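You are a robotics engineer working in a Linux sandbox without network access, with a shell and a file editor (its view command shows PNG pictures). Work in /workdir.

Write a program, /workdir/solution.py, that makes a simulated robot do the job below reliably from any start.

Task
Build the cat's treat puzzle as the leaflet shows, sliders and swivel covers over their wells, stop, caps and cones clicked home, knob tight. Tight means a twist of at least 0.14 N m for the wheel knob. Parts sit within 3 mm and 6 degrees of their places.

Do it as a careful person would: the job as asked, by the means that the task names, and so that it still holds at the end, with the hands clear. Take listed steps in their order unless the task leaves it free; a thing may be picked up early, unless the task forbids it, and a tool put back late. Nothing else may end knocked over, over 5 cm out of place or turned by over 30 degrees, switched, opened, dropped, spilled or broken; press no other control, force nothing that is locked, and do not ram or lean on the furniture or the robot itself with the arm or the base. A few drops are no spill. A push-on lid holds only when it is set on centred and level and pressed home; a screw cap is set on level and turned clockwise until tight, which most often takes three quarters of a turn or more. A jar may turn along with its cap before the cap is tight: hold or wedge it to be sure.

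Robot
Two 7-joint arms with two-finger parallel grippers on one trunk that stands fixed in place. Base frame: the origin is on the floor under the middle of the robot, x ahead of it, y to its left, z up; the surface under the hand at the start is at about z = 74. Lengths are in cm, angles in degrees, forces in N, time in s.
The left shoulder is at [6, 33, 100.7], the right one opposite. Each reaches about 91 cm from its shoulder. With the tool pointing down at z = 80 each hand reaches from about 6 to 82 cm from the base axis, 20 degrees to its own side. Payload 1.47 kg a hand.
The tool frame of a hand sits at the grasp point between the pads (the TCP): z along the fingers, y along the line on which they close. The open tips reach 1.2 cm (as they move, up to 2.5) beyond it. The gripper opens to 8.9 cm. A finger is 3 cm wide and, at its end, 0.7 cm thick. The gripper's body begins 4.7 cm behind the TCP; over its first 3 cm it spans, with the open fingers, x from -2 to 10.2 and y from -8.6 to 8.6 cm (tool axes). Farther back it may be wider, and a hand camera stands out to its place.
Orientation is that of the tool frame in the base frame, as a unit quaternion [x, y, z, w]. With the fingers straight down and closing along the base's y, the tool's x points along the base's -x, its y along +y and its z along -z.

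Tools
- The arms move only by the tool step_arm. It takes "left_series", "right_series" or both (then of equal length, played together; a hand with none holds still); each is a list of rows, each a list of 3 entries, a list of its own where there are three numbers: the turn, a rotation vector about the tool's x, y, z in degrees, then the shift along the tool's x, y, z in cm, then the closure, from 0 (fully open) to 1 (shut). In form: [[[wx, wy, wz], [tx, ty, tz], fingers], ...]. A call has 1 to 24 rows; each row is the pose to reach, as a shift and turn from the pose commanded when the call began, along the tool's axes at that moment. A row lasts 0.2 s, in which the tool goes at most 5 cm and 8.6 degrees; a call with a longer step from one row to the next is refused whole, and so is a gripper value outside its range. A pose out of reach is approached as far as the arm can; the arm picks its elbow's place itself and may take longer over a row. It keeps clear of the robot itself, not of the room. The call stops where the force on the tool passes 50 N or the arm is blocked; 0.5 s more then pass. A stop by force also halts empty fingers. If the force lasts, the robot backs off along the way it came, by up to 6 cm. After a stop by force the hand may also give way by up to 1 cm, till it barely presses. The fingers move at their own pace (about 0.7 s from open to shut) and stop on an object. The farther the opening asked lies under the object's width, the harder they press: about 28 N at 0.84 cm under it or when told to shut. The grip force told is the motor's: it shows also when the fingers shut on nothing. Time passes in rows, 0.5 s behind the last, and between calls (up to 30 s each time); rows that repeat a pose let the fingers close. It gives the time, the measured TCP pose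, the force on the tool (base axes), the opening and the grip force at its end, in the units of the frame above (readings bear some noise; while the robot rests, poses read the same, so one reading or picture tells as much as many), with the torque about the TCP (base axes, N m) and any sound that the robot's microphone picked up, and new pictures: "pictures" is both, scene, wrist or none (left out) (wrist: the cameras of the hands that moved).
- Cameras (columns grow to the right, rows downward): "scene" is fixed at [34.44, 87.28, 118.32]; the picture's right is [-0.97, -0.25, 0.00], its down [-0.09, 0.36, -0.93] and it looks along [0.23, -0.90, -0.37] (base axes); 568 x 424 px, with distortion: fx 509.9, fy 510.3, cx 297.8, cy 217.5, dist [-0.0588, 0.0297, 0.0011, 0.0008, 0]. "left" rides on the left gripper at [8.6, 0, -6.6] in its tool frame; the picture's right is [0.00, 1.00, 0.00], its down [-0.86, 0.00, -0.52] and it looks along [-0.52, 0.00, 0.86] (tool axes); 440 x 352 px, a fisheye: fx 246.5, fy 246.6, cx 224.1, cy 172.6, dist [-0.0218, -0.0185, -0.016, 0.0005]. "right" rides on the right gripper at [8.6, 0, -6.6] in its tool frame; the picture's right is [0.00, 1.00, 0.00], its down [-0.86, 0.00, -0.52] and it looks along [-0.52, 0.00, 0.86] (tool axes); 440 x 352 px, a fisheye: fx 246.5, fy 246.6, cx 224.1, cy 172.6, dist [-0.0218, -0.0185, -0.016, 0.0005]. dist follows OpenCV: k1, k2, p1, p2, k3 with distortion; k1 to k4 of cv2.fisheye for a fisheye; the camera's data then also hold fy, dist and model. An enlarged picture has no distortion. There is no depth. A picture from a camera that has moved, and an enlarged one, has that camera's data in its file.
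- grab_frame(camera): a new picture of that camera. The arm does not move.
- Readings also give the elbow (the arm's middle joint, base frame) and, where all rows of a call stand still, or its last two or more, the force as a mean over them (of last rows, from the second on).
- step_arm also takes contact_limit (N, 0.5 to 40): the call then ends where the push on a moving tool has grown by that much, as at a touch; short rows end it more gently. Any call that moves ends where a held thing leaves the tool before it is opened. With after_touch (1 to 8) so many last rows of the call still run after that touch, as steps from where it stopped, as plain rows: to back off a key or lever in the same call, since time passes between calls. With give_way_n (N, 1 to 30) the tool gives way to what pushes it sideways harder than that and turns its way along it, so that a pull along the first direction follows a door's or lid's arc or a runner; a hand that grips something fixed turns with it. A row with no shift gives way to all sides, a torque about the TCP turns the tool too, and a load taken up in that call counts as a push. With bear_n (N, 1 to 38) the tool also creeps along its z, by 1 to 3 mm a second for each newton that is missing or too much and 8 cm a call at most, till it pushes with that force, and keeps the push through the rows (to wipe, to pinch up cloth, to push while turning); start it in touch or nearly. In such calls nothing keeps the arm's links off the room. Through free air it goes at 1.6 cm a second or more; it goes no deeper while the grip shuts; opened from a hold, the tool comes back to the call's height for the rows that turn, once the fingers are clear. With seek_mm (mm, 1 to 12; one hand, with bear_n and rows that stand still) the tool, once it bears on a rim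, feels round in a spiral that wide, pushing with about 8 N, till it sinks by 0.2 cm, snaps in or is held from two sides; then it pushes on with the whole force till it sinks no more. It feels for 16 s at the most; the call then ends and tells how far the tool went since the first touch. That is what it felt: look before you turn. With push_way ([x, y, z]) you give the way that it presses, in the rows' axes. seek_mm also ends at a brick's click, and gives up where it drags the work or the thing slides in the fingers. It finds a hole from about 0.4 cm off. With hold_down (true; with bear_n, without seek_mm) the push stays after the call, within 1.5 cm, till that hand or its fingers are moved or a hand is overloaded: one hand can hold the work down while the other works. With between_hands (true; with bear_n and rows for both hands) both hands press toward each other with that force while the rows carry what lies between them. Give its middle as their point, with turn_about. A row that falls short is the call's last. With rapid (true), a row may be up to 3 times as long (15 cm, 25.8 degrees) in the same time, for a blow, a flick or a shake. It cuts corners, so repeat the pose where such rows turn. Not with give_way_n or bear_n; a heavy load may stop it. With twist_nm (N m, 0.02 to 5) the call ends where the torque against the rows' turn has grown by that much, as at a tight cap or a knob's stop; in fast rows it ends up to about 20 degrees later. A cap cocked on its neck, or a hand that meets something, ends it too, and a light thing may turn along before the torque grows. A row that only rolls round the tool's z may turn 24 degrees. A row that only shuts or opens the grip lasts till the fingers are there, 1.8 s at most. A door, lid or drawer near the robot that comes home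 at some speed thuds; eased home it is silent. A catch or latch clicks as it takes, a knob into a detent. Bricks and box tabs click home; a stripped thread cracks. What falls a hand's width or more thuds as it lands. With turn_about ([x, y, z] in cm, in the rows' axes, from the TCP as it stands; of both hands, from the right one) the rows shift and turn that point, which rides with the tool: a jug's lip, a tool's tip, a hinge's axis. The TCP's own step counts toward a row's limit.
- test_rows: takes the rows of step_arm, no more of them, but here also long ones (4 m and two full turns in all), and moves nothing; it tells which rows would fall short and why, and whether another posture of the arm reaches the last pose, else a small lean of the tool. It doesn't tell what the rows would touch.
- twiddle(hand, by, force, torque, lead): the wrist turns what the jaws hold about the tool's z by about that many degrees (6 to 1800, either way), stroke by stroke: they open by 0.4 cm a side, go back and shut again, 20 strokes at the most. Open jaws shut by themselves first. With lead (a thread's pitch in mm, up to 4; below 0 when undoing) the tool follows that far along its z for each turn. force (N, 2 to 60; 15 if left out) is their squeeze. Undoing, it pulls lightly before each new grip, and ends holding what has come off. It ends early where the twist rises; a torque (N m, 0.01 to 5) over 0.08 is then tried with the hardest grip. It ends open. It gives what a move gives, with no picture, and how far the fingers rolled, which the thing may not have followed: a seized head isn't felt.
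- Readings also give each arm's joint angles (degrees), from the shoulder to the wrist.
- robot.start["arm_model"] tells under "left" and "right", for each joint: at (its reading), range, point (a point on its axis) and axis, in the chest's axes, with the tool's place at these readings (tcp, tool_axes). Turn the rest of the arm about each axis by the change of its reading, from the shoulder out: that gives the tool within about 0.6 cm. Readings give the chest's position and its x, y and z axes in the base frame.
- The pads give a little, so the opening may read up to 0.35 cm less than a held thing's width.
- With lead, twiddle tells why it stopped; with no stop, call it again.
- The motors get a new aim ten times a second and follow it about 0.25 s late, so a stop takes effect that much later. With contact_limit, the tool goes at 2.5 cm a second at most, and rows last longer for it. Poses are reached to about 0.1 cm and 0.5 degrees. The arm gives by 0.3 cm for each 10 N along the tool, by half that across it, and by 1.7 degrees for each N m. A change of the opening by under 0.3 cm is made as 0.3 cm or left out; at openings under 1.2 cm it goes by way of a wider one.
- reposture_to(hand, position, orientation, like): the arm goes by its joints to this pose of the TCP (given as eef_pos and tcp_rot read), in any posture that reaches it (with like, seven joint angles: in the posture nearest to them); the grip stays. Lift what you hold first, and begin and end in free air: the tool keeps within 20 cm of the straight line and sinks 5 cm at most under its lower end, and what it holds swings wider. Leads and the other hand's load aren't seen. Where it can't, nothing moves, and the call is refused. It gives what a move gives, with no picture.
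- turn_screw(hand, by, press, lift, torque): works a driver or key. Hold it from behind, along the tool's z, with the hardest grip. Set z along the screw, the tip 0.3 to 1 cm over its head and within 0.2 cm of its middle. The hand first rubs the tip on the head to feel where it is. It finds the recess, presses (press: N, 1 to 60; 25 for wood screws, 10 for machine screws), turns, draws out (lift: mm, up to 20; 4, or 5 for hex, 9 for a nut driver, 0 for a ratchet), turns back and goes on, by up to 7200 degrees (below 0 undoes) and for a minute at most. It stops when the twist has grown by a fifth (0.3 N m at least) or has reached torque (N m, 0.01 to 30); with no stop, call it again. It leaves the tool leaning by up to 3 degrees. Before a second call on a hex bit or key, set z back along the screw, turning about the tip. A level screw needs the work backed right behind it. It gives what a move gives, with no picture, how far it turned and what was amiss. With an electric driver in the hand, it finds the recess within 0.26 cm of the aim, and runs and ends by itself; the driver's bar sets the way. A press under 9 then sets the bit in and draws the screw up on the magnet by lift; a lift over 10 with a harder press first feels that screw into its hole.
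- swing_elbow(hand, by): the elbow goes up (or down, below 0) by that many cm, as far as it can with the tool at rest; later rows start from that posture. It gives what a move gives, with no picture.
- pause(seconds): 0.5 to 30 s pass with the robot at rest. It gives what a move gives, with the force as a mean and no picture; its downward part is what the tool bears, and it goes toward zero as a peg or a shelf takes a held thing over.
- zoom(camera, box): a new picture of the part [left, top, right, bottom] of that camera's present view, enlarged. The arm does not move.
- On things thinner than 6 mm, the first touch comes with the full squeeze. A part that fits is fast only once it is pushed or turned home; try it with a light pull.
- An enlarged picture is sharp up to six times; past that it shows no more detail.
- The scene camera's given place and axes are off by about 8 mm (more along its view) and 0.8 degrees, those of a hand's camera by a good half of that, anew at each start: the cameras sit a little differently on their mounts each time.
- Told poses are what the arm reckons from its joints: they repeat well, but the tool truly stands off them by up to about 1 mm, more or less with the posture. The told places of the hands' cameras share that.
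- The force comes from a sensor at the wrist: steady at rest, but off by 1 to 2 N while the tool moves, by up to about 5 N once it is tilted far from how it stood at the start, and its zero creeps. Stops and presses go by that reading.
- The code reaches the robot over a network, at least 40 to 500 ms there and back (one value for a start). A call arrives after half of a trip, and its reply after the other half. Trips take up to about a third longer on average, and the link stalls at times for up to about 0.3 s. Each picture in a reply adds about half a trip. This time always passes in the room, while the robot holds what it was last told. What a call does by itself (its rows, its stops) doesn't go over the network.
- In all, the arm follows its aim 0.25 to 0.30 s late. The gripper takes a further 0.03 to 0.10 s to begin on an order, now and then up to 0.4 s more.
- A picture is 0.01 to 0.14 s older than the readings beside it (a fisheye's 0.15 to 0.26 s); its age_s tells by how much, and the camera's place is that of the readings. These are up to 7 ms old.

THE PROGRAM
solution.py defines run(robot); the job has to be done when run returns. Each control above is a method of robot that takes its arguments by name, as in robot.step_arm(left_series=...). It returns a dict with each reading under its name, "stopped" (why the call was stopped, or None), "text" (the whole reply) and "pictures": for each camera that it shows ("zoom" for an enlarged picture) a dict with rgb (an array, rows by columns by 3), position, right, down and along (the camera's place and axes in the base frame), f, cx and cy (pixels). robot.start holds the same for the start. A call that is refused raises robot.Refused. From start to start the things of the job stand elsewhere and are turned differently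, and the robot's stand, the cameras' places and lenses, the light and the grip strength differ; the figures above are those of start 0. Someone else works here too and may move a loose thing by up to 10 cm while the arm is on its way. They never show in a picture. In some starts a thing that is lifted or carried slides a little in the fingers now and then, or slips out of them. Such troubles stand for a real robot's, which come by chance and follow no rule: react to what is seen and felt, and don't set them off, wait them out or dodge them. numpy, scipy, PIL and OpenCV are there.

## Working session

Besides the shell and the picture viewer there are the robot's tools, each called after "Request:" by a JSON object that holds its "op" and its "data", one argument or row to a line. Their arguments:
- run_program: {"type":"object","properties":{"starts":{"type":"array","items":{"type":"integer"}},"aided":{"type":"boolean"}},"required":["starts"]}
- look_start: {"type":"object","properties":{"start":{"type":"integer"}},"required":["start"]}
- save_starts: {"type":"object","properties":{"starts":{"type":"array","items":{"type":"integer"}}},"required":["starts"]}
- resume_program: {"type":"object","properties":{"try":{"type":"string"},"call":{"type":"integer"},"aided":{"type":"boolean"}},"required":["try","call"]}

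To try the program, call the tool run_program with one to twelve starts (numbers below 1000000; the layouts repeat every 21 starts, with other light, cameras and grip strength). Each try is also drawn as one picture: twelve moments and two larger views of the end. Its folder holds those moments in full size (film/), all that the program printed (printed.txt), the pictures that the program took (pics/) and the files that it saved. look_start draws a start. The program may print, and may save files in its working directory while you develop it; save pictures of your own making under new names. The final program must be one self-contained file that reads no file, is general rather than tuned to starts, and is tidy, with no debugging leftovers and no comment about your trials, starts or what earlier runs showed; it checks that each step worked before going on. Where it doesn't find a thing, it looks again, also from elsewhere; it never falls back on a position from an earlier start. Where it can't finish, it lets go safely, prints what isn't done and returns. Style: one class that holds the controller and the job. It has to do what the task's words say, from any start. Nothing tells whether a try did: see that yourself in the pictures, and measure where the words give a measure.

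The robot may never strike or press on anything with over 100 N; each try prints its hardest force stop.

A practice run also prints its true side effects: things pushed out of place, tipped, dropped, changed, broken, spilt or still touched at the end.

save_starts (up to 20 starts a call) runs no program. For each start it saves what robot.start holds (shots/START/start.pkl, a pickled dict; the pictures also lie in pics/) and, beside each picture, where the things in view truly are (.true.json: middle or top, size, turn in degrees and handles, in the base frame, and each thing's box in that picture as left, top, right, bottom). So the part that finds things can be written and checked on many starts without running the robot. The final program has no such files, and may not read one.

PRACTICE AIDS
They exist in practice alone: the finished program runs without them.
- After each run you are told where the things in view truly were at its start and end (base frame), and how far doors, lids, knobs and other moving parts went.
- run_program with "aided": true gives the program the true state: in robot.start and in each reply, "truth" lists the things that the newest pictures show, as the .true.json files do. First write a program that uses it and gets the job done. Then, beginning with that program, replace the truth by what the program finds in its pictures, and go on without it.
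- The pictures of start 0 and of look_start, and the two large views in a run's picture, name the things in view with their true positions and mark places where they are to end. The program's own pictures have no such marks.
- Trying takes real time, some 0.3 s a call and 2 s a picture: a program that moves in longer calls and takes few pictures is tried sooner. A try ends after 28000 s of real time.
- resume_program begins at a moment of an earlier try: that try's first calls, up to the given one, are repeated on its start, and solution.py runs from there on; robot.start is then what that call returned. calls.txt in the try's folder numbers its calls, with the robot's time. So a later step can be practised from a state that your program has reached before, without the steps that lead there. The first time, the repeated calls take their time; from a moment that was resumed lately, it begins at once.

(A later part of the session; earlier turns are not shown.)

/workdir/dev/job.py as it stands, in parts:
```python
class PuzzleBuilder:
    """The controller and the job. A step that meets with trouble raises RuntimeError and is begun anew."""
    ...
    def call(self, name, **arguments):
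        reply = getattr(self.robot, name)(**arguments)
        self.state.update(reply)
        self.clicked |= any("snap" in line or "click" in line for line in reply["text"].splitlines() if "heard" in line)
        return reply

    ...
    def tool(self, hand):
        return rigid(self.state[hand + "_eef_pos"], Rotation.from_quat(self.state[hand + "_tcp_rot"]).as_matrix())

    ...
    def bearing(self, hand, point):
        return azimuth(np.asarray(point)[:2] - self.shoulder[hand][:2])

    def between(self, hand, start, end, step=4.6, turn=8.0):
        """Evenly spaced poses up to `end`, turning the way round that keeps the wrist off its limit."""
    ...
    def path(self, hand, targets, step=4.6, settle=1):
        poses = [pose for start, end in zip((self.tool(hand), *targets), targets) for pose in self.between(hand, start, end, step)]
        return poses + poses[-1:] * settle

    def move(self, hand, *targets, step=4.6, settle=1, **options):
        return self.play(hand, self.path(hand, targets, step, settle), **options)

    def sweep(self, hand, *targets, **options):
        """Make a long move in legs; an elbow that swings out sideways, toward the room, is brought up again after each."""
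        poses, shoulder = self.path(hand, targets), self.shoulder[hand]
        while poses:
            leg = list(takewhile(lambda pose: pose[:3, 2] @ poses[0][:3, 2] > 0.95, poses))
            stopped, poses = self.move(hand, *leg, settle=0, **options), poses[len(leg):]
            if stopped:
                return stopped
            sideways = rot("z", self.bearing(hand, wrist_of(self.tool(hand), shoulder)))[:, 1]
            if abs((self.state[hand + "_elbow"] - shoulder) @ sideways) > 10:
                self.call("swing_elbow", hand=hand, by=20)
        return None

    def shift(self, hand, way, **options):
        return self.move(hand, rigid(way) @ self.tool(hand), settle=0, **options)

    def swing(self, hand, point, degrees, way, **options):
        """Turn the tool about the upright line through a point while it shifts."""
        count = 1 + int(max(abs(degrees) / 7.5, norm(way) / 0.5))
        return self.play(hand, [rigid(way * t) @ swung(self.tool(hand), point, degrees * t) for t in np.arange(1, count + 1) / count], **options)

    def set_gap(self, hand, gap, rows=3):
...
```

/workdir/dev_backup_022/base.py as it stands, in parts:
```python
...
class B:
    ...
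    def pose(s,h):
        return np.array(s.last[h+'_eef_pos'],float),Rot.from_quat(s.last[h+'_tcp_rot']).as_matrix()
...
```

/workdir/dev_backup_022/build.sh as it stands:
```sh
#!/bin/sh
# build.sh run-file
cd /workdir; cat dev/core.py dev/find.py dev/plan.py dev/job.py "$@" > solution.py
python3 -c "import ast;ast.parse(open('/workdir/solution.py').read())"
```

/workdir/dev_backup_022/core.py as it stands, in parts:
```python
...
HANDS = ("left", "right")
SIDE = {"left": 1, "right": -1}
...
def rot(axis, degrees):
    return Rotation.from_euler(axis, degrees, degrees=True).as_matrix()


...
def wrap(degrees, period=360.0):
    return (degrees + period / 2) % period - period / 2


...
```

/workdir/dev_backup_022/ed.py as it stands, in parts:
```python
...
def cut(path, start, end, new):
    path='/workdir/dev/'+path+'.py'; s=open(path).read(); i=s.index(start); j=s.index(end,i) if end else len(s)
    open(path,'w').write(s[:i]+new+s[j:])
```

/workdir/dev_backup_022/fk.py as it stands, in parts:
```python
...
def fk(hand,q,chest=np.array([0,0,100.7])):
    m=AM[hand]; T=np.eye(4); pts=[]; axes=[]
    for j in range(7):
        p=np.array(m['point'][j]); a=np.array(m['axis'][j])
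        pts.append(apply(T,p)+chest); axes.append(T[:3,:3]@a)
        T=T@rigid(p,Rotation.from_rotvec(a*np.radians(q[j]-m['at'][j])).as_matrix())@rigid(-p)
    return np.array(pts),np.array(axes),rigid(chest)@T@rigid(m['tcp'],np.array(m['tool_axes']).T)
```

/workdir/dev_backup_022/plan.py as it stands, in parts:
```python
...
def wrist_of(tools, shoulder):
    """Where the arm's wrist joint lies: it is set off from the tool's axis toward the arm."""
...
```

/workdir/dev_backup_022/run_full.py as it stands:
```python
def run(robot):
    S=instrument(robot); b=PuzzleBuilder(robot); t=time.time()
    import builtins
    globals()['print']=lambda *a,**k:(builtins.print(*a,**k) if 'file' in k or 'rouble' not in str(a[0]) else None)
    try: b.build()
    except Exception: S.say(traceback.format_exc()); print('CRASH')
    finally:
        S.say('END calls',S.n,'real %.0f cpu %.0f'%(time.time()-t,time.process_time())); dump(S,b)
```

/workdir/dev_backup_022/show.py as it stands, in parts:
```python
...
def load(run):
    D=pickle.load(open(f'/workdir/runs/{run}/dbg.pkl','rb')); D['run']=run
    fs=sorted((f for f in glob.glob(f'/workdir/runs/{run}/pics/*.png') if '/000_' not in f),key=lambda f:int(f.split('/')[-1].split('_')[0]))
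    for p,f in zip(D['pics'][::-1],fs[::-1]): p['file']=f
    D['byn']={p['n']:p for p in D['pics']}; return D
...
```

View /workdir/v/a.png

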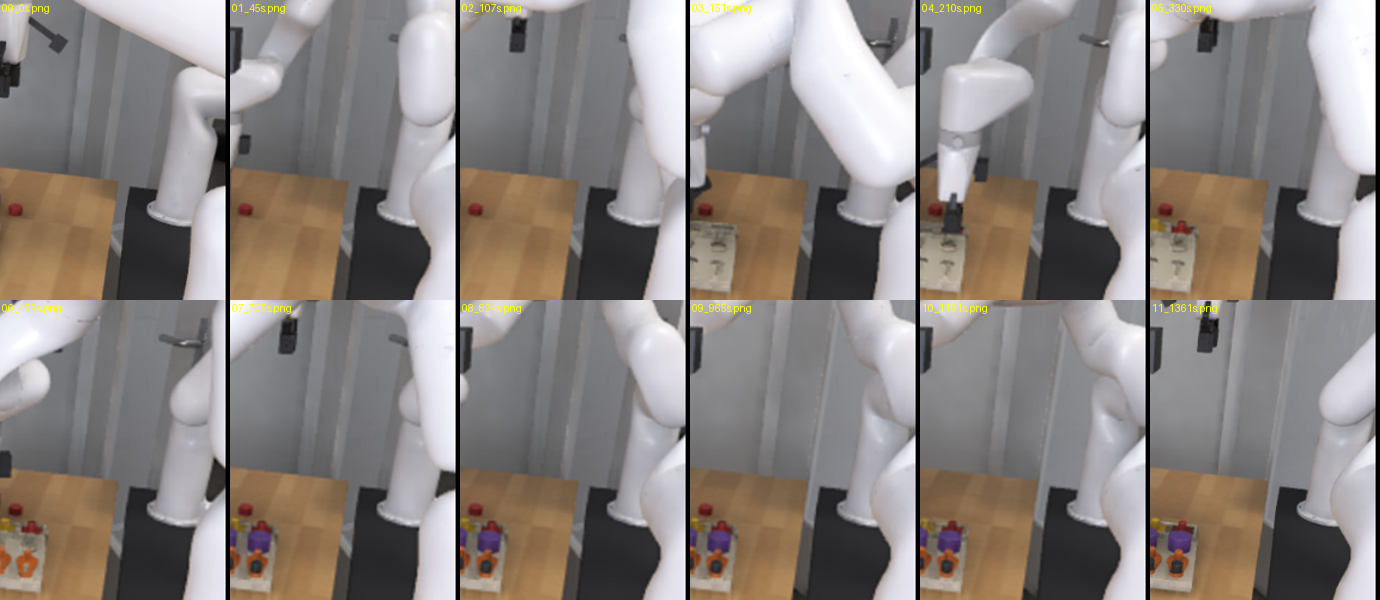

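```bash
cd /workdir; cat dev/t23.py; python3 - <<'E'
import json,glob
for f in sorted(glob.glob('runs/027_start62/pics/*.json')):
    d=json.load(open(f))
    n=int(f.split('/')[-1][:3]) if f.split('/')[-1][:4][-1]=='_' else int(f.split('/')[-1][:4])
    if 540<=n<=700 : print(f.split('/')[-1], {k:(v if not isinstance(v,list) else [round(x,2) for x in v]) for k,v in d.items() if k in('position','along','right','time_s','camera')})
E
```

```text
# replay pictures of an uninstrumented run with the mount of an instrumented one
exec(open('/workdir/dev/show.py').read().split("if __name__")[0])
import json
def raw(run,ref):
    D=load(ref); calls=[l.split() for l in open(f'/workdir/runs/{run}/calls.txt')]
    ns=[int(c[0]) for c in calls if c[3] in('zoom','grab_frame')]
    fs=sorted((f for f in glob.glob(f'/workdir/runs/{run}/pics/*.png') if '/000_' not in f),key=lambda f:int(f.split('/')[-1].split('_')[0]))
    F=dict(zip(ns[::-1],fs[::-1])); wide={h:next(p for p in D['pics'] if p['hand']==h and 'dist' in p['picture']) for h in HANDS}
    def get(n,hand,gap=7):
        j=json.load(open(F[n][:-3]+'json')); w=wide[hand]; lens=make_view(dict(w['picture'],rgb=np.zeros((9,9,3),np.uint8)),w['tool'],gap,np.eye(4))
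        k=n if 'zoom' not in F[n] else n+1
        jw=json.load(open(F[k][:-3]+'json')); told=rigid(jw['position'],Rotation.from_matrix(np.stack([jw['right'],jw['down'],jw['along']],1)).as_matrix())
        tool=told@inv(inv(w['tool'])@lens.told)
        pic=dict({**(w['picture'] if k==n else {}),**j},position=apply(tool,CAMERA),rgb=cv2.imread(F[n])[...,::-1])
        v=make_view(pic,tool,gap,D['mount'][hand]); v.table=D['pics'][-1]['wood']; v.n=n; return v
    return D,F,get
if __name__=='__main__':
    D,F,get=raw('024_start46','025_start46'); print([F[n].split('/')[-1] for n in (477,478,512,513,653,654)])
    ims=[cv2.resize(cv2.imread(F[n]),(380,340)) for n in (477,478,512,513,536,537,653,654)]
    cv2.imwrite('/workdir/v/a.png',np.vstack([np.hstack(ims[:4]),np.hstack(ims[4:])]))
554_zoom.json {'position': [52.42, -7.46, 92.4], 'right': [-0.64, -0.76, 0.01], 'along': [-0.4, 0.33, -0.85]}
555_left.json {'position': [52.42, -7.46, 92.41], 'right': [-0.64, -0.76, 0.01], 'along': [-0.4, 0.33, -0.85]}
560_zoom.json {'position': [81.4, -27.33, 91.21], 'right': [-0.67, -0.74, -0.0], 'along': [-0.26, 0.25, -0.93]}
566_zoom.json {'position': [67.26, -31.98, 88.24], 'right': [-0.01, -1.0, -0.0], 'along': [-0.36, 0.0, -0.93]}
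575_zoom.json {'position': [60.25, -26.33, 91.79], 'right': [-1.0, 0.0, 0.01], 'along': [-0.01, -0.33, -0.95]}
585_zoom.json {'position': [65.07, -40.97, 80.84], 'right': [-0.71, -0.71, 0.01], 'along': [-0.65, 0.65, -0.4]}
592_zoom.json {'position': [64.75, -32.11, 90.12], 'right': [-0.01, -1.0, -0.0], 'along': [-0.52, 0.0, -0.86]}
598_zoom.json {'position': [55.55, 5.01, 88.45], 'right': [0.77, -0.64, -0.01], 'along': [-0.33, -0.39, -0.86]}
599_right.json {'position': [55.55, 5.0, 88.45], 'right': [0.77, -0.64, -0.01], 'along': [-0.33, -0.39, -0.86]}
601_zoom.json {'position': [55.54, 5.19, 86.91], 'right': [0.77, -0.64, 0.01], 'along': [-0.34, -0.42, -0.84]}
602_right.json {'position': [55.55, 5.19, 86.91], 'right': [0.77, -0.64, 0.01], 'along': [-0.34, -0.42, -0.84]}
618_zoom.json {'position': [55.45, 5.02, 92.3], 'right': [0.76, -0.64, 0.0], 'along': [-0.33, -0.4, -0.85]}
619_right.json {'position': [55.45, 5.02, 92.3], 'right': [0.76, -0.64, 0.0], 'along': [-0.33, -0.4, -0.85]}
621_zoom.json {'position': [57.61, -27.76, 89.85], 'right': [-0.84, -0.54, 0.0], 'along': [-0.28, 0.43, -0.86]}
630_right.json {'position': [49.68, -26.55, 101.0], 'right': [0.62, -0.78, -0.0], 'along': [-0.15, -0.12, -0.98]}
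632_right.json {'position': [49.66, -18.62, 101.08], 'right': [0.31, -0.95, 0.0], 'along': [-0.18, -0.06, -0.98]}
634_right.json {'position': [49.74, -10.55, 100.96], 'right': [-0.05, -1.0, 0.0], 'along': [-0.2, 0.01, -0.98]}
638_zoom.json {'position': [51.89, -28.68, 89.78], 'right': [-1.0, 0.05, -0.0], 'along': [0.03, 0.51, -0.86]}
647_zoom.json {'position': [55.55, -11.71, 86.62], 'right': [0.5, -0.87, 0.0], 'along': [-0.45, -0.26, -0.85]}
658_zoom.json {'position': [50.98, -20.72, 91.72], 'right': [0.86, 0.5, -0.01], 'along': [-0.17, 0.28, -0.95]}
670_zoom.json {'position': [64.18, -12.88, 81.92], 'right': [0.25, -0.97, 0.0], 'along': [-0.85, -0.22, -0.48]}
677_zoom.json {'position': [60.45, -13.76, 90.08], 'right': [0.26, -0.97, -0.0], 'along': [-0.51, -0.13, -0.85]}
683_zoom.json {'position': [62.03, 1.8, 88.3], 'right': [0.35, -0.94, 0.01], 'along': [-0.48, -0.19, -0.86]}
684_right.json {'position': [62.03, 1.79, 88.3], 'right': [0.35, -0.94, 0.01], 'along': [-0.48, -0.19, -0.86]}
686_zoom.json {'position': [62.35, 1.76, 87.22], 'right': [0.35, -0.94, -0.0], 'along': [-0.49, -0.18, -0.85]}
687_right.json {'position': [62.35, 1.77, 87.22], 'right': [0.35, -0.94, -0.0], 'along': [-0.49, -0.18, -0.85]}
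689_zoom.json {'position': [62.09, 1.88, 87.23], 'right': [0.36, -0.93, -0.0], 'along': [-0.49, -0.19, -0.85]}
690_right.json {'position': [62.09, 1.88, 87.23], 'right': [0.36, -0.93, -0.0], 'along': [-0.49, -0.19, -0.85]}
699_zoom.json {'position': [62.16, 1.97, 87.3], 'right': [0.36, -0.93, 0.01], 'along': [-0.49, -0.19, -0.85]}
700_right.json {'position': [62.15, 1.97, 87.29], 'right': [0.36, -0.93, 0.01], 'along': [-0.49, -0.19, -0.85]}
```

```bash
cd /workdir; cat > dev/probe.py <<'E'
import numpy as np
def run(robot):
    s=robot.start
    for k in ('time_s','right_eef_pos','right_tcp_rot','right_joint angles','right_elbow'): print(k,s[k])
    print(s['text'][-600:])
    robot.pause(seconds=3)
    robot.grab_frame(camera='scene')
E
cp dev/probe.py solution.py
```

```text
(no output)
```

Request:
{"op": "resume_program", "data": {
  "try": "027_start62",
  "call": 587
}}

```text
start 62: the program ran to its end; ended at 880 s after 2 calls; force stops 0; side effects: study door leaf was changed; picture: runs/029_start62/film.png
truly, at the start (base frame, cm): puzzle board middle [54.3, 0.5, 77.0], turned 6.0 degrees; red slider middle [68.8, 17.4, 75.3], turned 96.0 degrees; yellow slider middle [54.8, 30.8, 75.3], turned 149.0 degrees; green slider middle [30.5, 26.8, 75.3], turned -15.0 degrees; blue slider middle [75.1, 33.8, 75.3], turned -176.0 degrees; swivel cover middle [57.3, 19.7, 75.2], turned 176.0 degrees; swivel cover middle [68.1, 28.6, 75.2], turned 14.0 degrees; swivel cover middle [58.8, 50.8, 75.2], turned -44.0 degrees; treat hat middle [74.5, -14.5, 75.4], turned 157.0 degrees; treat hat middle [45.6, -24.3, 75.4], turned -28.0 degrees; treat wheel middle [70.1, -32.1, 75.3], turned 6.0 degrees; track stop middle [50.2, -40.1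, 75.3], turned 145.0 degrees; pin cap middle [37.4, 18.1, 74.8], turned -1.0 degrees; pin cap middle [72.8, 42.6, 74.8], turned 11.0 degrees; pin cap middle [83.1, 29.8, 74.8], turned 80.0 degrees; paw cone middle [76.9, -23.3, 75.1], turned 47.0 degrees
truly, at the end (base frame, cm): puzzle board middle [44.9, -0.2, 77.0], turned 5.0 degrees; red slider middle [33.8, -8.8, 77.5], turned -175.0 degrees; yellow slider middle [39.1, -8.3, 77.5], turned -175.0 degrees; green slider middle [44.2, -7.8, 77.5], turned -175.0 degrees; blue slider middle [49.3, -7.3, 77.5], turned -175.0 degrees; swivel cover middle [37.0, 5.1, 77.4], turned 6.0 degrees; swivel cover middle [32.3, 4.6, 77.4], turned 7.0 degrees; swivel cover middle [41.7, 5.6, 77.4], turned 7.0 degrees; treat hat middle [33.2, -2.5, 77.6], turned -116.0 degrees; treat hat middle [39.4, -2.0, 77.6], turned -5.0 degrees; treat wheel middle [70.1, -32.1, 75.3], turned 6.0 degrees; track stop middle [54.4, -6.8, 77.5], turned -174.0 degrees; pin cap middle [41.5, 7.9, 77.8], turned -10.0 degrees; pin cap middle [32.0, 7.0, 77.8], turned -21.0 degrees; pin cap middle [36.7, 7.5, 77.8], turned -164.0 degrees; paw cone middle [49.8, -1.6, 78.2], turned 13.0 degrees
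time_s 876.6
right_eef_pos [35.95, -40.01, 107.99]
right_tcp_rot [1.0, -0.003, -0.001, -0.002]
right_joint angles [-116.4, 58.7, 137.2, 125.0, -36.3, 102.4, 29.2]
right_elbow [-1.0, -55.18, 119.21]
8, -33.2, -0.8, 128.4, -0.7, 84.7, -12.5]
left_elbow: [-5.42, 30.69, 128.1]
right_eef_pos: [35.95, -40.01, 107.99]
right_tcp_rot: [1.0, -0.003, -0.001, -0.002]
right_contact_force: [-0.2, -0.1, -0.3]
right_torque: [0.02, -0.03, -0.02]
right_finger_gap: 5.4
right_finger_force: 0.1
right_joint angles: [-116.4, 58.7, 137.2, 125.0, -36.3, 102.4, 29.2]
right_elbow: [-1.0, -55.18, 119.21]
right joints allow a turn about the tool's z of: [180.0, -250.0]
the right forearm leant on something, up to 5 N
chest position: [-0.01, -0.01, 100.7]
chest axes: [[1.0, 0.0, 0.0], [0.0, 1.0, 0.0], [0.0, 0.0, 1.0]]
```

```bash
cd /workdir; cp dev/sol_027.py solution.py; python3 - <<'E'
import pickle,glob,numpy as np
tot=0; rows=[]
for f in sorted(glob.glob('runs/0[12]*/dbg.pkl')):
    try: D=pickle.load(open(f,'rb'))
    except Exception as e: continue
    if 'arm' not in D: continue
    A=D['arm']; tot+=1
    e=np.array([a[5] for a in A]); j=np.array([a[4] for a in A])
    i=np.abs(e[:,1]).argmax()
    print(f[5:-8],len(A),'maxy %.0f'%abs(e[i,1]),'at x %.0f'%e[i,0],'minx %.0f'%e[:,0].min(),'swings',sum(a[1]=='swing_elbow' for a in A),'n>48:',int((np.abs(e[:,1])>48).sum()),'|j3|>70:',int((np.abs(j[:,2])>70).sum()))
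print(tot)
E
grep -l leant runs/*/log.txt | head -20; grep -h leant runs/*/log.txt | cut -c1-220 | head -20
```

```text
014_start1 748 maxy 61 at x 10 minx -10 swings 7 n>48: 4 |j3|>70: 3
014_start3 667 maxy 58 at x 2 minx -15 swings 13 n>48: 1 |j3|>70: 10
014_start6 1109 maxy 43 at x -6 minx -9 swings 3 n>48: 0 |j3|>70: 0
014_start7 462 maxy 55 at x 11 minx -10 swings 12 n>48: 7 |j3|>70: 11
015_start1 520 maxy 47 at x -5 minx -9 swings 9 n>48: 0 |j3|>70: 0
015_start10 846 maxy 47 at x 25 minx -7 swings 9 n>48: 0 |j3|>70: 2
015_start3 893 maxy 46 at x 7 minx -11 swings 9 n>48: 0 |j3|>70: 0
015_start7 1179 maxy 58 at x 11 minx -7 swings 12 n>48: 7 |j3|>70: 18
016_start10 571 maxy 45 at x 22 minx -7 swings 4 n>48: 0 |j3|>70: 0
016_start3 622 maxy 60 at x 11 minx -12 swings 14 n>48: 9 |j3|>70: 32
016_start5 824 maxy 53 at x 7 minx -10 swings 16 n>48: 1 |j3|>70: 13
016_start7 707 maxy 57 at x 8 minx -9 swings 25 n>48: 4 |j3|>70: 53
017_start11 879 maxy 52 at x -3 minx -7 swings 4 n>48: 1 |j3|>70: 0
017_start12 969 maxy 55 at x -1 minx -8 swings 9 n>48: 1 |j3|>70: 0
017_start8 1078 maxy 54 at x 18 minx -7 swings 3 n>48: 1 |j3|>70: 0
017_start9 384 maxy 40 at x 20 minx -11 swings 0 n>48: 0 |j3|>70: 0
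018_start1 43 maxy 37 at x 29 minx -7 swings 0 n>48: 0 |j3|>70: 0
018_start13 75 maxy 51 at x -4 minx -7 swings 1 n>48: 1 |j3|>70: 0
018_start14 43 maxy 37 at x 26 minx -7 swings 0 n>48: 0 |j3|>70: 0
018_start15 43 maxy 35 at x 25 minx -6 swings 0 n>48: 0 |j3|>70: 0
018_start16 43 maxy 36 at x 30 minx -7 swings 0 n>48: 0 |j3|>70: 0
018_start17 43 maxy 38 at x 29 minx -7 swings 0 n>48: 0 |j3|>70: 0
018_start18 43 maxy 38 at x 26 minx -6 swings 0 n>48: 0 |j3|>70: 0
018_start19 59 maxy 49 at x 24 minx -7 swings 1 n>48: 1 |j3|>70: 0
018_start20 43 maxy 35 at x 24 minx -7 swings 0 n>48: 0 |j3|>70: 0
018_start4 43 maxy 34 at x 20 minx -7 swings 0 n>48: 0 |j3|>70: 0
018_start9 76 maxy 45 at x -5 minx -6 swings 3 n>48: 0 |j3|>70: 5
019_start9 86 maxy 48 at x 1 minx -7 swings 3 n>48: 1 |j3|>70: 0
020_start30 880 maxy 55 at x -1 minx -10 swings 7 n>48: 2 |j3|>70: 11
020_start34 915 maxy 48 at x 22 minx -7 swings 7 n>48: 2 |j3|>70: 0
020_start35 845 maxy 53 at x 23 minx -7 swings 4 n>48: 1 |j3|>70: 0
020_start37 853 maxy 46 at x 29 minx -6 swings 0 n>48: 0 |j3|>70: 0
020_start38 816 maxy 45 at x 24 minx -10 swings 4 n>48: 0 |j3|>70: 0
020_start57 844 maxy 44 at x 29 minx -6 swings 3 n>48: 0 |j3|>70: 0
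021_start22 814 maxy 50 at x -6 minx -8 swings 7 n>48: 1 |j3|>70: 0
021_start24 808 maxy 52 at x 21 minx -7 swings 5 n>48: 2 |j3|>70: 0
021_start25 958 maxy 59 at x 5 minx -15 swings 10 n>48: 3 |j3|>70: 9
021_start26 817 maxy 51 at x -1 minx -7 swings 6 n>48: 2 |j3|>70: 0
021_start29 867 maxy 48 at x 25 minx -7 swings 7 n>48: 0 |j3|>70: 0
021_start33 1139 maxy 49 at x 3 minx -11 swings 12 n>48: 1 |j3|>70: 0
021_start39 851 maxy 50 at x 21 minx -13 swings 6 n>48: 1 |j3|>70: 2
021_start40 827 maxy 53 at x 9 minx -7 swings 6 n>48: 3 |j3|>70: 0
021_start41 816 maxy 50 at x -4 minx -7 swings 4 n>48: 1 |j3|>70: 0
021_start49 1070 maxy 57 at x 5 minx -8 swings 13 n>48: 3 |j3|>70: 8
022_start0 948 maxy 55 at x 15 minx -10 swings 5 n>48: 2 |j3|>70: 11
022_start10 994 maxy 47 at x 25 minx -7 swings 14 n>48: 0 |j3|>70: 0
022_start2 777 maxy 45 at x 28 minx -6 swings 2 n>48: 0 |j3|>70: 0
022_start6 989 maxy 47 at x 20 minx -7 swings 9 n>48: 0 |j3|>70: 10
023_start0 353 maxy 54 at x -2 minx -7 swings 2 n>48: 1 |j3|>70: 1
023_start10 424 maxy 47 at x -5 minx -6 swings 4 n>48: 0 |j3|>70: 0
023_start11 360 maxy 48 at x -5 minx -6 swings 1 n>48: 0 |j3|>70: 0
023_start2 359 maxy 50 at x 27 minx -6 swings 1 n>48: 7 |j3|>70: 0
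023_start6 322 maxy 39 at x -11 minx -12 swings 3 n>48: 0 |j3|>70: 0
025_start42 888 maxy 45 at x 27 minx -7 swings 3 n>48: 0 |j3|>70: 0
025_start46 819 maxy 58 at x 2 minx -15 swings 10 n>48: 6 |j3|>70: 9
025_start54 823 maxy 55 at x -1 minx -8 swings 3 n>48: 1 |j3|>70: 0
026_start46 57 maxy 34 at x 20 minx -7 swings 0 n>48: 0 |j3|>70: 0
026_start48 54 maxy 34 at x 32 minx -6 swings 0 n>48: 0 |j3|>70: 0
58
runs/011_start6/log.txt
runs/012_start6/log.txt
 #2301 r step  [63.06 -37.07 80.88] F [-1.4 0.9 0.6] Tz -0.11 gap 2.19 stopped in row 2 (right hand): the arm was blocked; the commanded pose is now the measured one the right forearm leant on something, up to 27 N / sto
 #590 r step  [62.30 -37.27 80.59] F [-0.5 -0.3 0.2] Tz 0.01 gap 2.19 stopped in row 3 (right hand): the arm was blocked; the commanded pose is now the measured one the right forearm leant on something, up to 17 N
```

```bash
cd /workdir; cat dev/fk.py; python3 - <<'E'
import pickle
s=pickle.load(open('shots/20/start.pkl','rb'))
print(s['arm_model']['right']); print(s['text'][-900:])
E
```

```text
import pickle,glob
AM=pickle.load(open(sorted(glob.glob('/workdir/shots/*/start.pkl'))[0],'rb'))['arm_model']
def fk(hand,q,chest=np.array([0,0,100.7])):
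    m=AM[hand]; T=np.eye(4); pts=[]; axes=[]
    for j in range(7):
        p=np.array(m['point'][j]); a=np.array(m['axis'][j])
        pts.append(apply(T,p)+chest); axes.append(T[:3,:3]@a)
        T=T@rigid(p,Rotation.from_rotvec(a*np.radians(q[j]-m['at'][j])).as_matrix())@rigid(-p)
    return np.array(pts),np.array(axes),rigid(chest)@T@rigid(m['tcp'],np.array(m['tool_axes']).T)
{'at': [83.26, -18.63, -50.74, 119.33, -15.04, 73.32, -141.5], 'range': [[-175.0, 175.0], [-116.0, 118.0], [-175.0, 175.0], [-3.0, 181.0], [-175.0, 175.0], [-95.0, 178.0], [-175.0, 175.0]], 'point': [[6.0, -33.0, 0.0], [6.0, -33.0, 0.0], [4.9, -42.3, 27.76], [9.31, -39.65, 28.83], [37.93, -19.48, 26.14], [37.93, -19.48, 26.14], [43.88, -14.77, 16.43]], 'axis': [[0.0, 0.0, 1.0], [-0.9931, 0.1173, 0.0], [-0.0375, -0.3173, 0.9476], [-0.5423, 0.8029, 0.2474], [0.7501, 0.5954, -0.2878], [-0.622, 0.7831, -0.0012], [0.0001, -0.0015, -1.0]], 'slides': [False, False, False, False, False, False, False], 'tcp': [43.89, -14.79, 1.45], 'tool_axes': [[-1.0, 0.0008, -0.0001], [0.0008, 1.0, -0.0015], [0.0001, -0.0015, -1.0]]}
time_s: 0.0
left_eef_pos: [40.47, 22.42, 104.7]
left_tcp_rot: [0.0, 1.0, 0.0, 0.001]
left_contact_force: [0.1, 0.1, 0.0]
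left_torque: [-0.01, 0.01, 0.0]
left_finger_gap: 8.88
left_finger_force: 0.0
left_joint angles: [37.0, -24.2, -16.3, 126.3, -6.8, 77.1, -156.5]
left_elbow: [1.0, 38.58, 129.5]
right_eef_pos: [43.89, -14.79, 102.14]
right_tcp_rot: [0.0, 1.0, -0.001, 0.0]
right_contact_force: [0.0, 0.0, 0.0]
right_torque: [0.0, 0.0, 0.0]
right_finger_gap: 8.88
right_finger_force: 0.2
right_joint angles: [83.3, -18.6, -50.7, 119.3, -15.0, 73.3, -141.5]
right_elbow: [9.29, -39.59, 129.5]
chest position: [-0.01, 0.0, 100.71]
chest axes: [[1.0, 0.0, 0.0], [0.0, 1.0, 0.0], [0.0, 0.0, 1.0]]
```

```bash
cd /workdir; python3 - <<'E'
import pickle,glob,numpy as np
def v(a): return '['+' '.join('%4.0f'%x for x in a)+']'
for f in sorted(glob.glob('runs/02[0-5]*/dbg.pkl')):
    D=pickle.load(open(f,'rb')); A=D['arm']
    last=-9
    for i,a in enumerate(A):
        if abs(a[5][1])>54 and i-last>5:
            last=i; print(f[5:-8])
            for b in A[max(0,i-3):i+3]:
                if b[1] not in('zoom','grab_frame'): print('   ',b[0],b[1][:5],b[2][0],'t%.1f'%b[3],'q',v(b[4]),'elb',v(b[5]),'tcp',v(b[6]))
E
```

```text
020_start30
    438 step_ r t674.8 q [ -89   34  141  135  -49   80  107] elb [  10  -46  127] tcp [  39  -15  101]
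    439 swing r t676.0 q [-110   27  157  136  -40   72  100] elb [   5  -42  129] tcp [  39  -15  101]
    440 step_ r t677.5 q [-114   58  143  136  -38   89   53] elb [  -1  -55  120] tcp [  37  -32  106]
    441 swing r t679.2 q [-168   41  174  139   -7   73   21] elb [  -9  -37  126] tcp [  37  -32  106]
    442 step_ r t681.3 q [-152   39  151  127  -17   88    6] elb [  -6  -42  126] tcp [  36  -40  108]
021_start25
    703 swing l t1075.8 q [ -70  -28  145  113  -27   63  128] elb [   3   15  124] tcp [  29   -9   85]
    704 step_ l t1078.5 q [ -71   34  143  136  -48   83  113] elb [  13   44  127] tcp [  31    7  101]
    705 swing l t1079.9 q [ -92   28  159  138  -40   75  106] elb [   8   43  129] tcp [  31    7  101]
    706 step_ l t1082.6 q [ -99   67  145  139  -43   97   66] elb [   5   59  116] tcp [  34   28  106]
    707 swing l t1084.3 q [-146   49  167  143  -16   76   36] elb [  -9   44  124] tcp [  34   28  106]
    708 step_ l t1085.9 q [-138   45  144  127  -24   92   14] elb [  -5   47  124] tcp [  36   40  108]
021_start49
    550 step_ l t818.4 q [ -99  -63  148   66  -25   63  107] elb [  13    6  110] tcp [  51  -19   81]
    552 step_ l t821.8 q [ -84   17  140  128  -49   65   98] elb [  10   37  130] tcp [  42    5  101]
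    553 step_ l t823.4 q [ -99   60  140  136  -45   90   61] elb [   5   57  119] tcp [  38   27  106]
    554 swing l t825.1 q [-153   40  170  139  -13   70   30] elb [  -7   41  126] tcp [  38   27  106]
    555 step_ l t826.5 q [-143   43  147  127  -22   90   12] elb [  -6   45  125] tcp [  36   40  108]
021_start49
    571 step_ l t860.0 q [  86   55  -41   82  -25   44   98] elb [  11    7  114] tcp [  54  -17   84]
    572 step_ l t862.6 q [ 107  -27  -52  131  -60   66   95] elb [  13   42  128] tcp [  44    7  101]
    573 swing l t863.8 q [  87  -20  -36  132  -51   58   90] elb [   9   39  130] tcp [  44    7  101]
    574 step_ l t865.4 q [  74  -57  -39  136  -42   86   53] elb [   3   56  120] tcp [  39   27  106]
    575 swing l t867.0 q [  25  -39  -10  139  -11   68   24] elb [  -7   40  127] tcp [  39   27  106]
    576 step_ l t868.4 q [  21  -37  -24  128  -14   87    2] elb [  -6   40  127] tcp [  36   40  108]
022_start0
    730 step_ r t1370.5 q [  91   74  -45   69  -20   59  111] elb [   9   -4  105] tcp [  51   17   77]
    731 step_ r t1371.7 q [  92   69  -46   72  -20   60  109] elb [   9   -4  108] tcp [  51   17   81]
    732 step_ r t1374.8 q [ 131   -9  -70  123  -59   69  110] elb [  11  -32  130] tcp [  43   -1  101]
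    733 step_ r t1377.1 q [ 102  -60  -44  139  -63   91   86] elb [  15  -55  119] tcp [  40  -19  104]
    734 swing r t1378.7 q [  51  -37  -15  143  -33   60   63] elb [  -2  -45  127] tcp [  40  -19  104]
    735 step_ r t1380.3 q [  48  -50  -34  133  -28   87   27] elb [  -5  -50  123] tcp [  37  -36  107]
025_start46
    579 swing l t875.7 q [ -69  -28  143  113  -26   63  127] elb [   2   15  124] tcp [  29   -9   85]
    580 step_ l t878.0 q [ -72   40  143  138  -49   85  110] elb [  14   47  126] tcp [  31    9  102]
    581 swing l t879.5 q [-111   30  172  140  -33   70   96] elb [   3   43  129] tcp [  31    9  102]
    582 step_ l t882.1 q [-107   65  144  136  -39   97   54] elb [   2   58  117] tcp [  35   31  106]
    583 swing l t883.7 q [-155   46  167  140  -13   79   24] elb [  -9   42  125] tcp [  35   31  106]
    584 step_ l t885.1 q [-142   43  146  127  -22   91   12] elb [  -5   46  125] tcp [  36   40  108]
025_start54
    569 step_ l t972.5 q [  77   56  -11   75  -53   74  126] elb [  13    7  113] tcp [  46  -17   81]
    570 step_ l t975.0 q [  74    0  -12  120  -52   66  110] elb [   8   28  130] tcp [  42   -1  100]
    571 step_ l t976.8 q [  70  -37  -24  142  -44   66   79] elb [   3   47  127] tcp [  39   15  103]
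    572 step_ l t978.5 q [  65  -58  -36  136  -37   89   44] elb [  -1   55  120] tcp [  37   32  106]
    573 swing l t980.1 q [  28  -44  -17  138  -15   76   22] elb [  -8   42  125] tcp [  37   32  106]
    574 step_ l t981.5 q [  27  -39  -27  127  -17   88    5] elb [  -6   42  126] tcp [  36   40  108]
```

```bash
cd /workdir; cat > dev/t30.py <<'E'
import sys,pickle,glob,numpy as np
src=''.join(open('/workdir/dev/%s.py'%n).read() for n in('core','find','plan','job')); exec(src)
exec(open('/workdir/dev/fk.py').read())
def ik(hand,q,T,W=np.ones(7),it=6):
    q=np.array(q,float)
    for _ in range(it):
        p,a,t=fk(hand,q)
        e=np.r_[(T-t)[:3,3]/100,Rotation.from_matrix(T[:3,:3]@t[:3,:3].T).as_rotvec()]
        J=np.vstack([np.cross(a,t[:3,3]-p).T/100,a.T])
        q+=np.degrees((W[:,None]*J.T)@np.linalg.solve(J@(W[:,None]*J.T)+1e-5*np.eye(6),e))
    return q
def v(a): return '['+' '.join('%4.0f'%x for x in a)+']'
if __name__=='__main__':
  b=PuzzleBuilder.__new__(PuzzleBuilder); b.shoulder={h:np.array([6,33*SIDE[h],100.7]) for h in HANDS}
  for run,ns in (('021_start25',(706,708)),('021_start49',(553,574,576)),('022_start0',(733,735)),('025_start54',(571,572,574)),('020_start30',(440,442))):
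    A={a[0]:a for a in pickle.load(open(f'/workdir/runs/{run}/dbg.pkl','rb'))['arm']}
    for n in ns:
        h=A[n][2]; q0,q1=A[n-1][4],A[n][4]; q=q0
        for T in b.between(h,fk(h,q0)[2],fk(h,q1)[2],1,2): q=ik(h,q,T,it=2)
        print(run,n,v(q0),'->',v(q1),'model',v(q),v(A[n][5]),v(fk(h,q)[0][3]))
E
python3 dev/t30.py
```

```text
021_start25 706 [ -92   28  159  138  -40   75  106] -> [ -99   67  145  139  -43   97   66] model [-102   66  145  140  -42   95   64] [   5   59  116] [   4   58  117]
021_start25 708 [-146   49  167  143  -16   76   36] -> [-138   45  144  127  -24   92   14] model [-146   42  148  127  -20   90   10] [  -5   47  124] [  -6   44  126]
021_start49 553 [ -84   17  140  128  -49   65   98] -> [ -99   60  140  136  -45   90   61] model [ -99   60  140  136  -45   91   61] [   5   57  119] [   6   57  119]
021_start49 574 [  87  -20  -36  132  -51   58   90] -> [  74  -57  -39  136  -42   86   53] model [  75  -57  -39  136  -42   86   54] [   3   56  120] [   3   56  120]
021_start49 576 [  25  -39  -10  139  -11   68   24] -> [  21  -37  -24  128  -14   87    2] model [  22  -38  -24  128  -15   87    3] [  -6   40  127] [  -6   40  127]
022_start0 733 [ 131   -9  -70  123  -59   69  110] -> [ 102  -60  -44  139  -63   91   86] model [ 102  -60  -44  139  -63   91   86] [  15  -55  119] [  15  -55  119]
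022_start0 735 [  51  -37  -15  143  -33   60   63] -> [  48  -50  -34  133  -28   87   27] model [  49  -50  -34  133  -28   87   27] [  -5  -50  123] [  -5  -50  123]
025_start54 571 [  74    0  -12  120  -52   66  110] -> [  70  -37  -24  142  -44   66   79] model [  70  -37  -24  142  -44   65   78] [   3   47  127] [   3   47  127]
025_start54 572 [  70  -37  -24  142  -44   66   79] -> [  65  -58  -36  136  -37   89   44] model [  65  -58  -36  135  -37   89   45] [  -1   55  120] [  -1   55  120]
025_start54 574 [  28  -44  -17  138  -15   76   22] -> [  27  -39  -27  127  -17   88    5] model [  28  -39  -28  127  -17   88    6] [  -6   42  126] [  -6   42  126]
020_start30 440 [-110   27  157  136  -40   72  100] -> [-114   58  143  136  -38   89   53] model [-114   59  143  136  -38   89   53] [  -1  -55  120] [  -1  -55  120]
020_start30 442 [-168   41  174  139   -7   73   21] -> [-152   39  151  127  -17   88    6] model [-168   35  162  128  -10   86   -2] [  -6  -42  126] [  -6  -37  128]
```

```bash
cd /workdir; cat > dev/t31.py <<'E'
import sys; NAME=__name__; __name__='x'
exec(open('/workdir/dev/t30.py').read()); __name__=NAME
b=PuzzleBuilder.__new__(PuzzleBuilder); b.shoulder={h:np.array([6,33*SIDE[h],100.7]) for h in HANDS}
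def swing_up(h,q):
    T=fk(h,q)[2]; tr=[]
    for _ in range(60):
        p,a,t=fk(h,q); J=np.vstack([np.cross(a,t[:3,3]-p).T/100,a.T]); n=np.linalg.svd(J)[2][-1]
        c=[ik(h,q+s*4*n,T,it=1) for s in(1,-1)]; z=[fk(h,x)[0][3][2] for x in c]
        if max(z)<p[3][2]+0.01: break
        q=c[int(np.argmax(z))]
    return q
def side(h,q):
    p,a,t=fk(h,q); s=b.shoulder[h]
    return abs((p[3]-s)@rot('z',b.bearing(h,wrist_of(t,s)))[:,1])
def simulate(run,rule,limit):
    A=pickle.load(open(f'/workdir/runs/{run}/dbg.pkl','rb'))['arm']
    Q={}; worst=(0,); calls=0; swings=0; minx=0; last={}
    for n,name,h,t,q1,e,p in A:
        if name in('zoom','grab_frame','swing_elbow','pause'): continue
        q1=np.array(q1)
        if name=='reposture_to' or h not in Q: Q[h]=q1; last[h]=fk(h,q1)[2]; continue
        T0,T1=last[h],fk(h,q1)[2]; last[h]=T1; q=Q[h]; s=b.shoulder[h]
        poses=b.between(h,T0,T1); long_=len(poses)>1 and n>45
        while poses:
            leg=list(takewhile(lambda P:rule(h,P,poses),poses)) if long_ else poses
            poses=poses[len(leg):]; calls+=1
            for P in leg:
                q=ik(h,q,P,it=3); el=fk(h,q)[0][3]; worst=max(worst,(abs(el[1]),n,el[0])); minx=min(minx,el[0])
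            if long_ and side(h,q)>limit: q=swing_up(h,q); swings+=1
        Q[h]=q
    return worst,calls,swings,minx
def wb(h,P): return b.bearing(h,wrist_of(P,b.shoulder[h]))
lean=lambda h,P,ps:P[:3,2]@ps[0][:3,2]>0.95
POL={'now':(lean,10),
 'b15/6':(lambda h,P,ps:lean(h,P,ps) and abs(wrap(wb(h,P)-wb(h,ps[0])))<15,6),
 'b8/6':(lambda h,P,ps:lean(h,P,ps) and abs(wrap(wb(h,P)-wb(h,ps[0])))<8,6),
 'b8/4':(lambda h,P,ps:lean(h,P,ps) and abs(wrap(wb(h,P)-wb(h,ps[0])))<8,4)}
def job(a): return simulate(a[0],*POL[a[1]])
if __name__=='__main__':
    from multiprocessing import Pool
    runs=['021_start25','021_start49','022_start0','025_start46','025_start54','020_start30','021_start41','020_start35','021_start40','021_start24','021_start33','022_start10']
    with Pool() as pool:
        for k in POL:
            R=pool.map(job,[(r,k) for r in runs])
            print(k,' '.join('%.0f@%d(x%.0f)'%r[0] for r in R),'calls %.0f swings %.0f minx %.0f'%(np.mean([r[1] for r in R]),np.mean([r[2] for r in R]),min(r[3] for r in R)),flush=True)
E
nproc; OMP_NUM_THREADS=1 timeout 560 python3 dev/t31.py
```

```text
2
now 51@550(x21) 57@574(x6) 60@272(x7) 51@418(x22) 53@572(x-2) 47@664(x17) 52@513(x-3) 48@405(x20) 52@606(x8) 52@551(x24) 54@546(x-2) 48@822(x25) calls 690 swings 7 minx -15
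b15/6 51@550(x21) 49@438(x7) 48@272(x-3) 50@582(x-5) 46@571(x2) 45@440(x-3) 46@538(x25) 48@405(x20) 48@606(x9) 46@555(x28) 47@544(x1) 44@951(x-4) calls 756 swings 20 minx -14
b8/6 51@550(x21) 47@44(x-5) 46@272(x-4) 50@582(x0) 46@571(x2) 45@440(x-4) 46@538(x25) 45@405(x20) 46@608(x-3) 46@555(x28) 47@544(x1) 44@951(x-2) calls 845 swings 20 minx -13
b8/4 48@695(x-4) 47@44(x-5) 46@272(x-5) 47@582(x-4) 45@572(x-5) 45@440(x-4) 41@310(x33) 45@407(x24) 44@608(x-4) 45@555(x28) 45@544(x-1) 39@951(x-6) calls 845 swings 38 minx -13
```

```bash
cd /workdir; python3 - <<'E'
import re
s=open('dev/t31.py').read()
a=s.index("POL={"); z=s.index("def job(a)")
s=s[:a]+"""mk=lambda d:(lambda h,P,ps:lean(h,P,ps) and abs(wrap(wb(h,P)-wb(h,ps[0])))<d)
POL={'b10/5':(mk(10),5),'b12/4':(mk(12),4),'b10/4':(mk(10),4)}
"""+s[z:]
open('dev/t32.py','w').write(s)
E
OMP_NUM_THREADS=1 timeout 560 python3 dev/t32.py; cat dev/ed.py
```

```text
b10/5 51@550(x21) 47@44(x-5) 47@272(x-6) 48@582(x-6) 46@571(x2) 44@440(x-7) 42@164(x2) 48@405(x20) 48@606(x2) 45@379(x32) 48@544(x2) 43@951(x-2) calls 804 swings 30 minx -14
b12/4 49@695(x1) 47@44(x-5) 49@272(x7) 51@582(x0) 45@572(x-5) 45@440(x-7) 41@415(x29) 45@407(x24) 47@606(x1) 44@549(x22) 45@544(x-1) 40@816(x-2) calls 782 swings 42 minx -14
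b10/4 49@695(x1) 47@44(x-5) 46@733(x0) 48@582(x-3) 45@572(x-5) 44@440(x-7) 43@103(x2) 45@407(x24) 47@606(x1) 44@549(x22) 45@544(x-1) 40@458(x1) calls 804 swings 43 minx -14
def sub(path, old, new, count=1):
    path='/workdir/dev/'+path+'.py'; s=open(path).read()
    assert old in s, (path, old[:60])
    open(path,'w').write(s.replace(old,new,count))
def cut(path, start, end, new):
    path='/workdir/dev/'+path+'.py'; s=open(path).read(); i=s.index(start); j=s.index(end,i) if end else len(s)
    open(path,'w').write(s[:i]+new+s[j:])
```

```bash
cd /workdir; grep -h 'swing_elbow REFUSED' runs/*/log.txt | head -3; cp dev/job.py dev/job_v4.py; python3 - <<'E'
exec(open('/workdir/dev/ed.py').read())
cut('job','    def sweep(self','    def shift(self','''    def sweep(self, hand, *targets, **options):
        """Make a long move in short legs; an elbow that swings out sideways, toward the room, is brought up again after each."""
        poses, shoulder = self.path(hand, targets), self.shoulder[hand]

        def arm_bearing(pose):
            return self.bearing(hand, wrist_of(pose, shoulder))

        def is_in_leg(pose):
            return pose[:3, 2] @ poses[0][:3, 2] > 0.95 and abs(wrap(arm_bearing(pose) - arm_bearing(poses[0]))) < 10

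        while poses:
            leg = list(takewhile(is_in_leg, poses))
            stopped, poses = self.move(hand, *leg, settle=0, **options), poses[len(leg):]
            if stopped:
                return stopped
            sideways = rot("z", arm_bearing(self.tool(hand)))[:, 1]
            if abs((self.state[hand + "_elbow"] - shoulder) @ sideways) > 4:
                self.call("swing_elbow", hand=hand, by=20)
        return None

''')
E
sh dev/build.sh dev/debug.py dev/run_full.py
```

```text
(no output)
```

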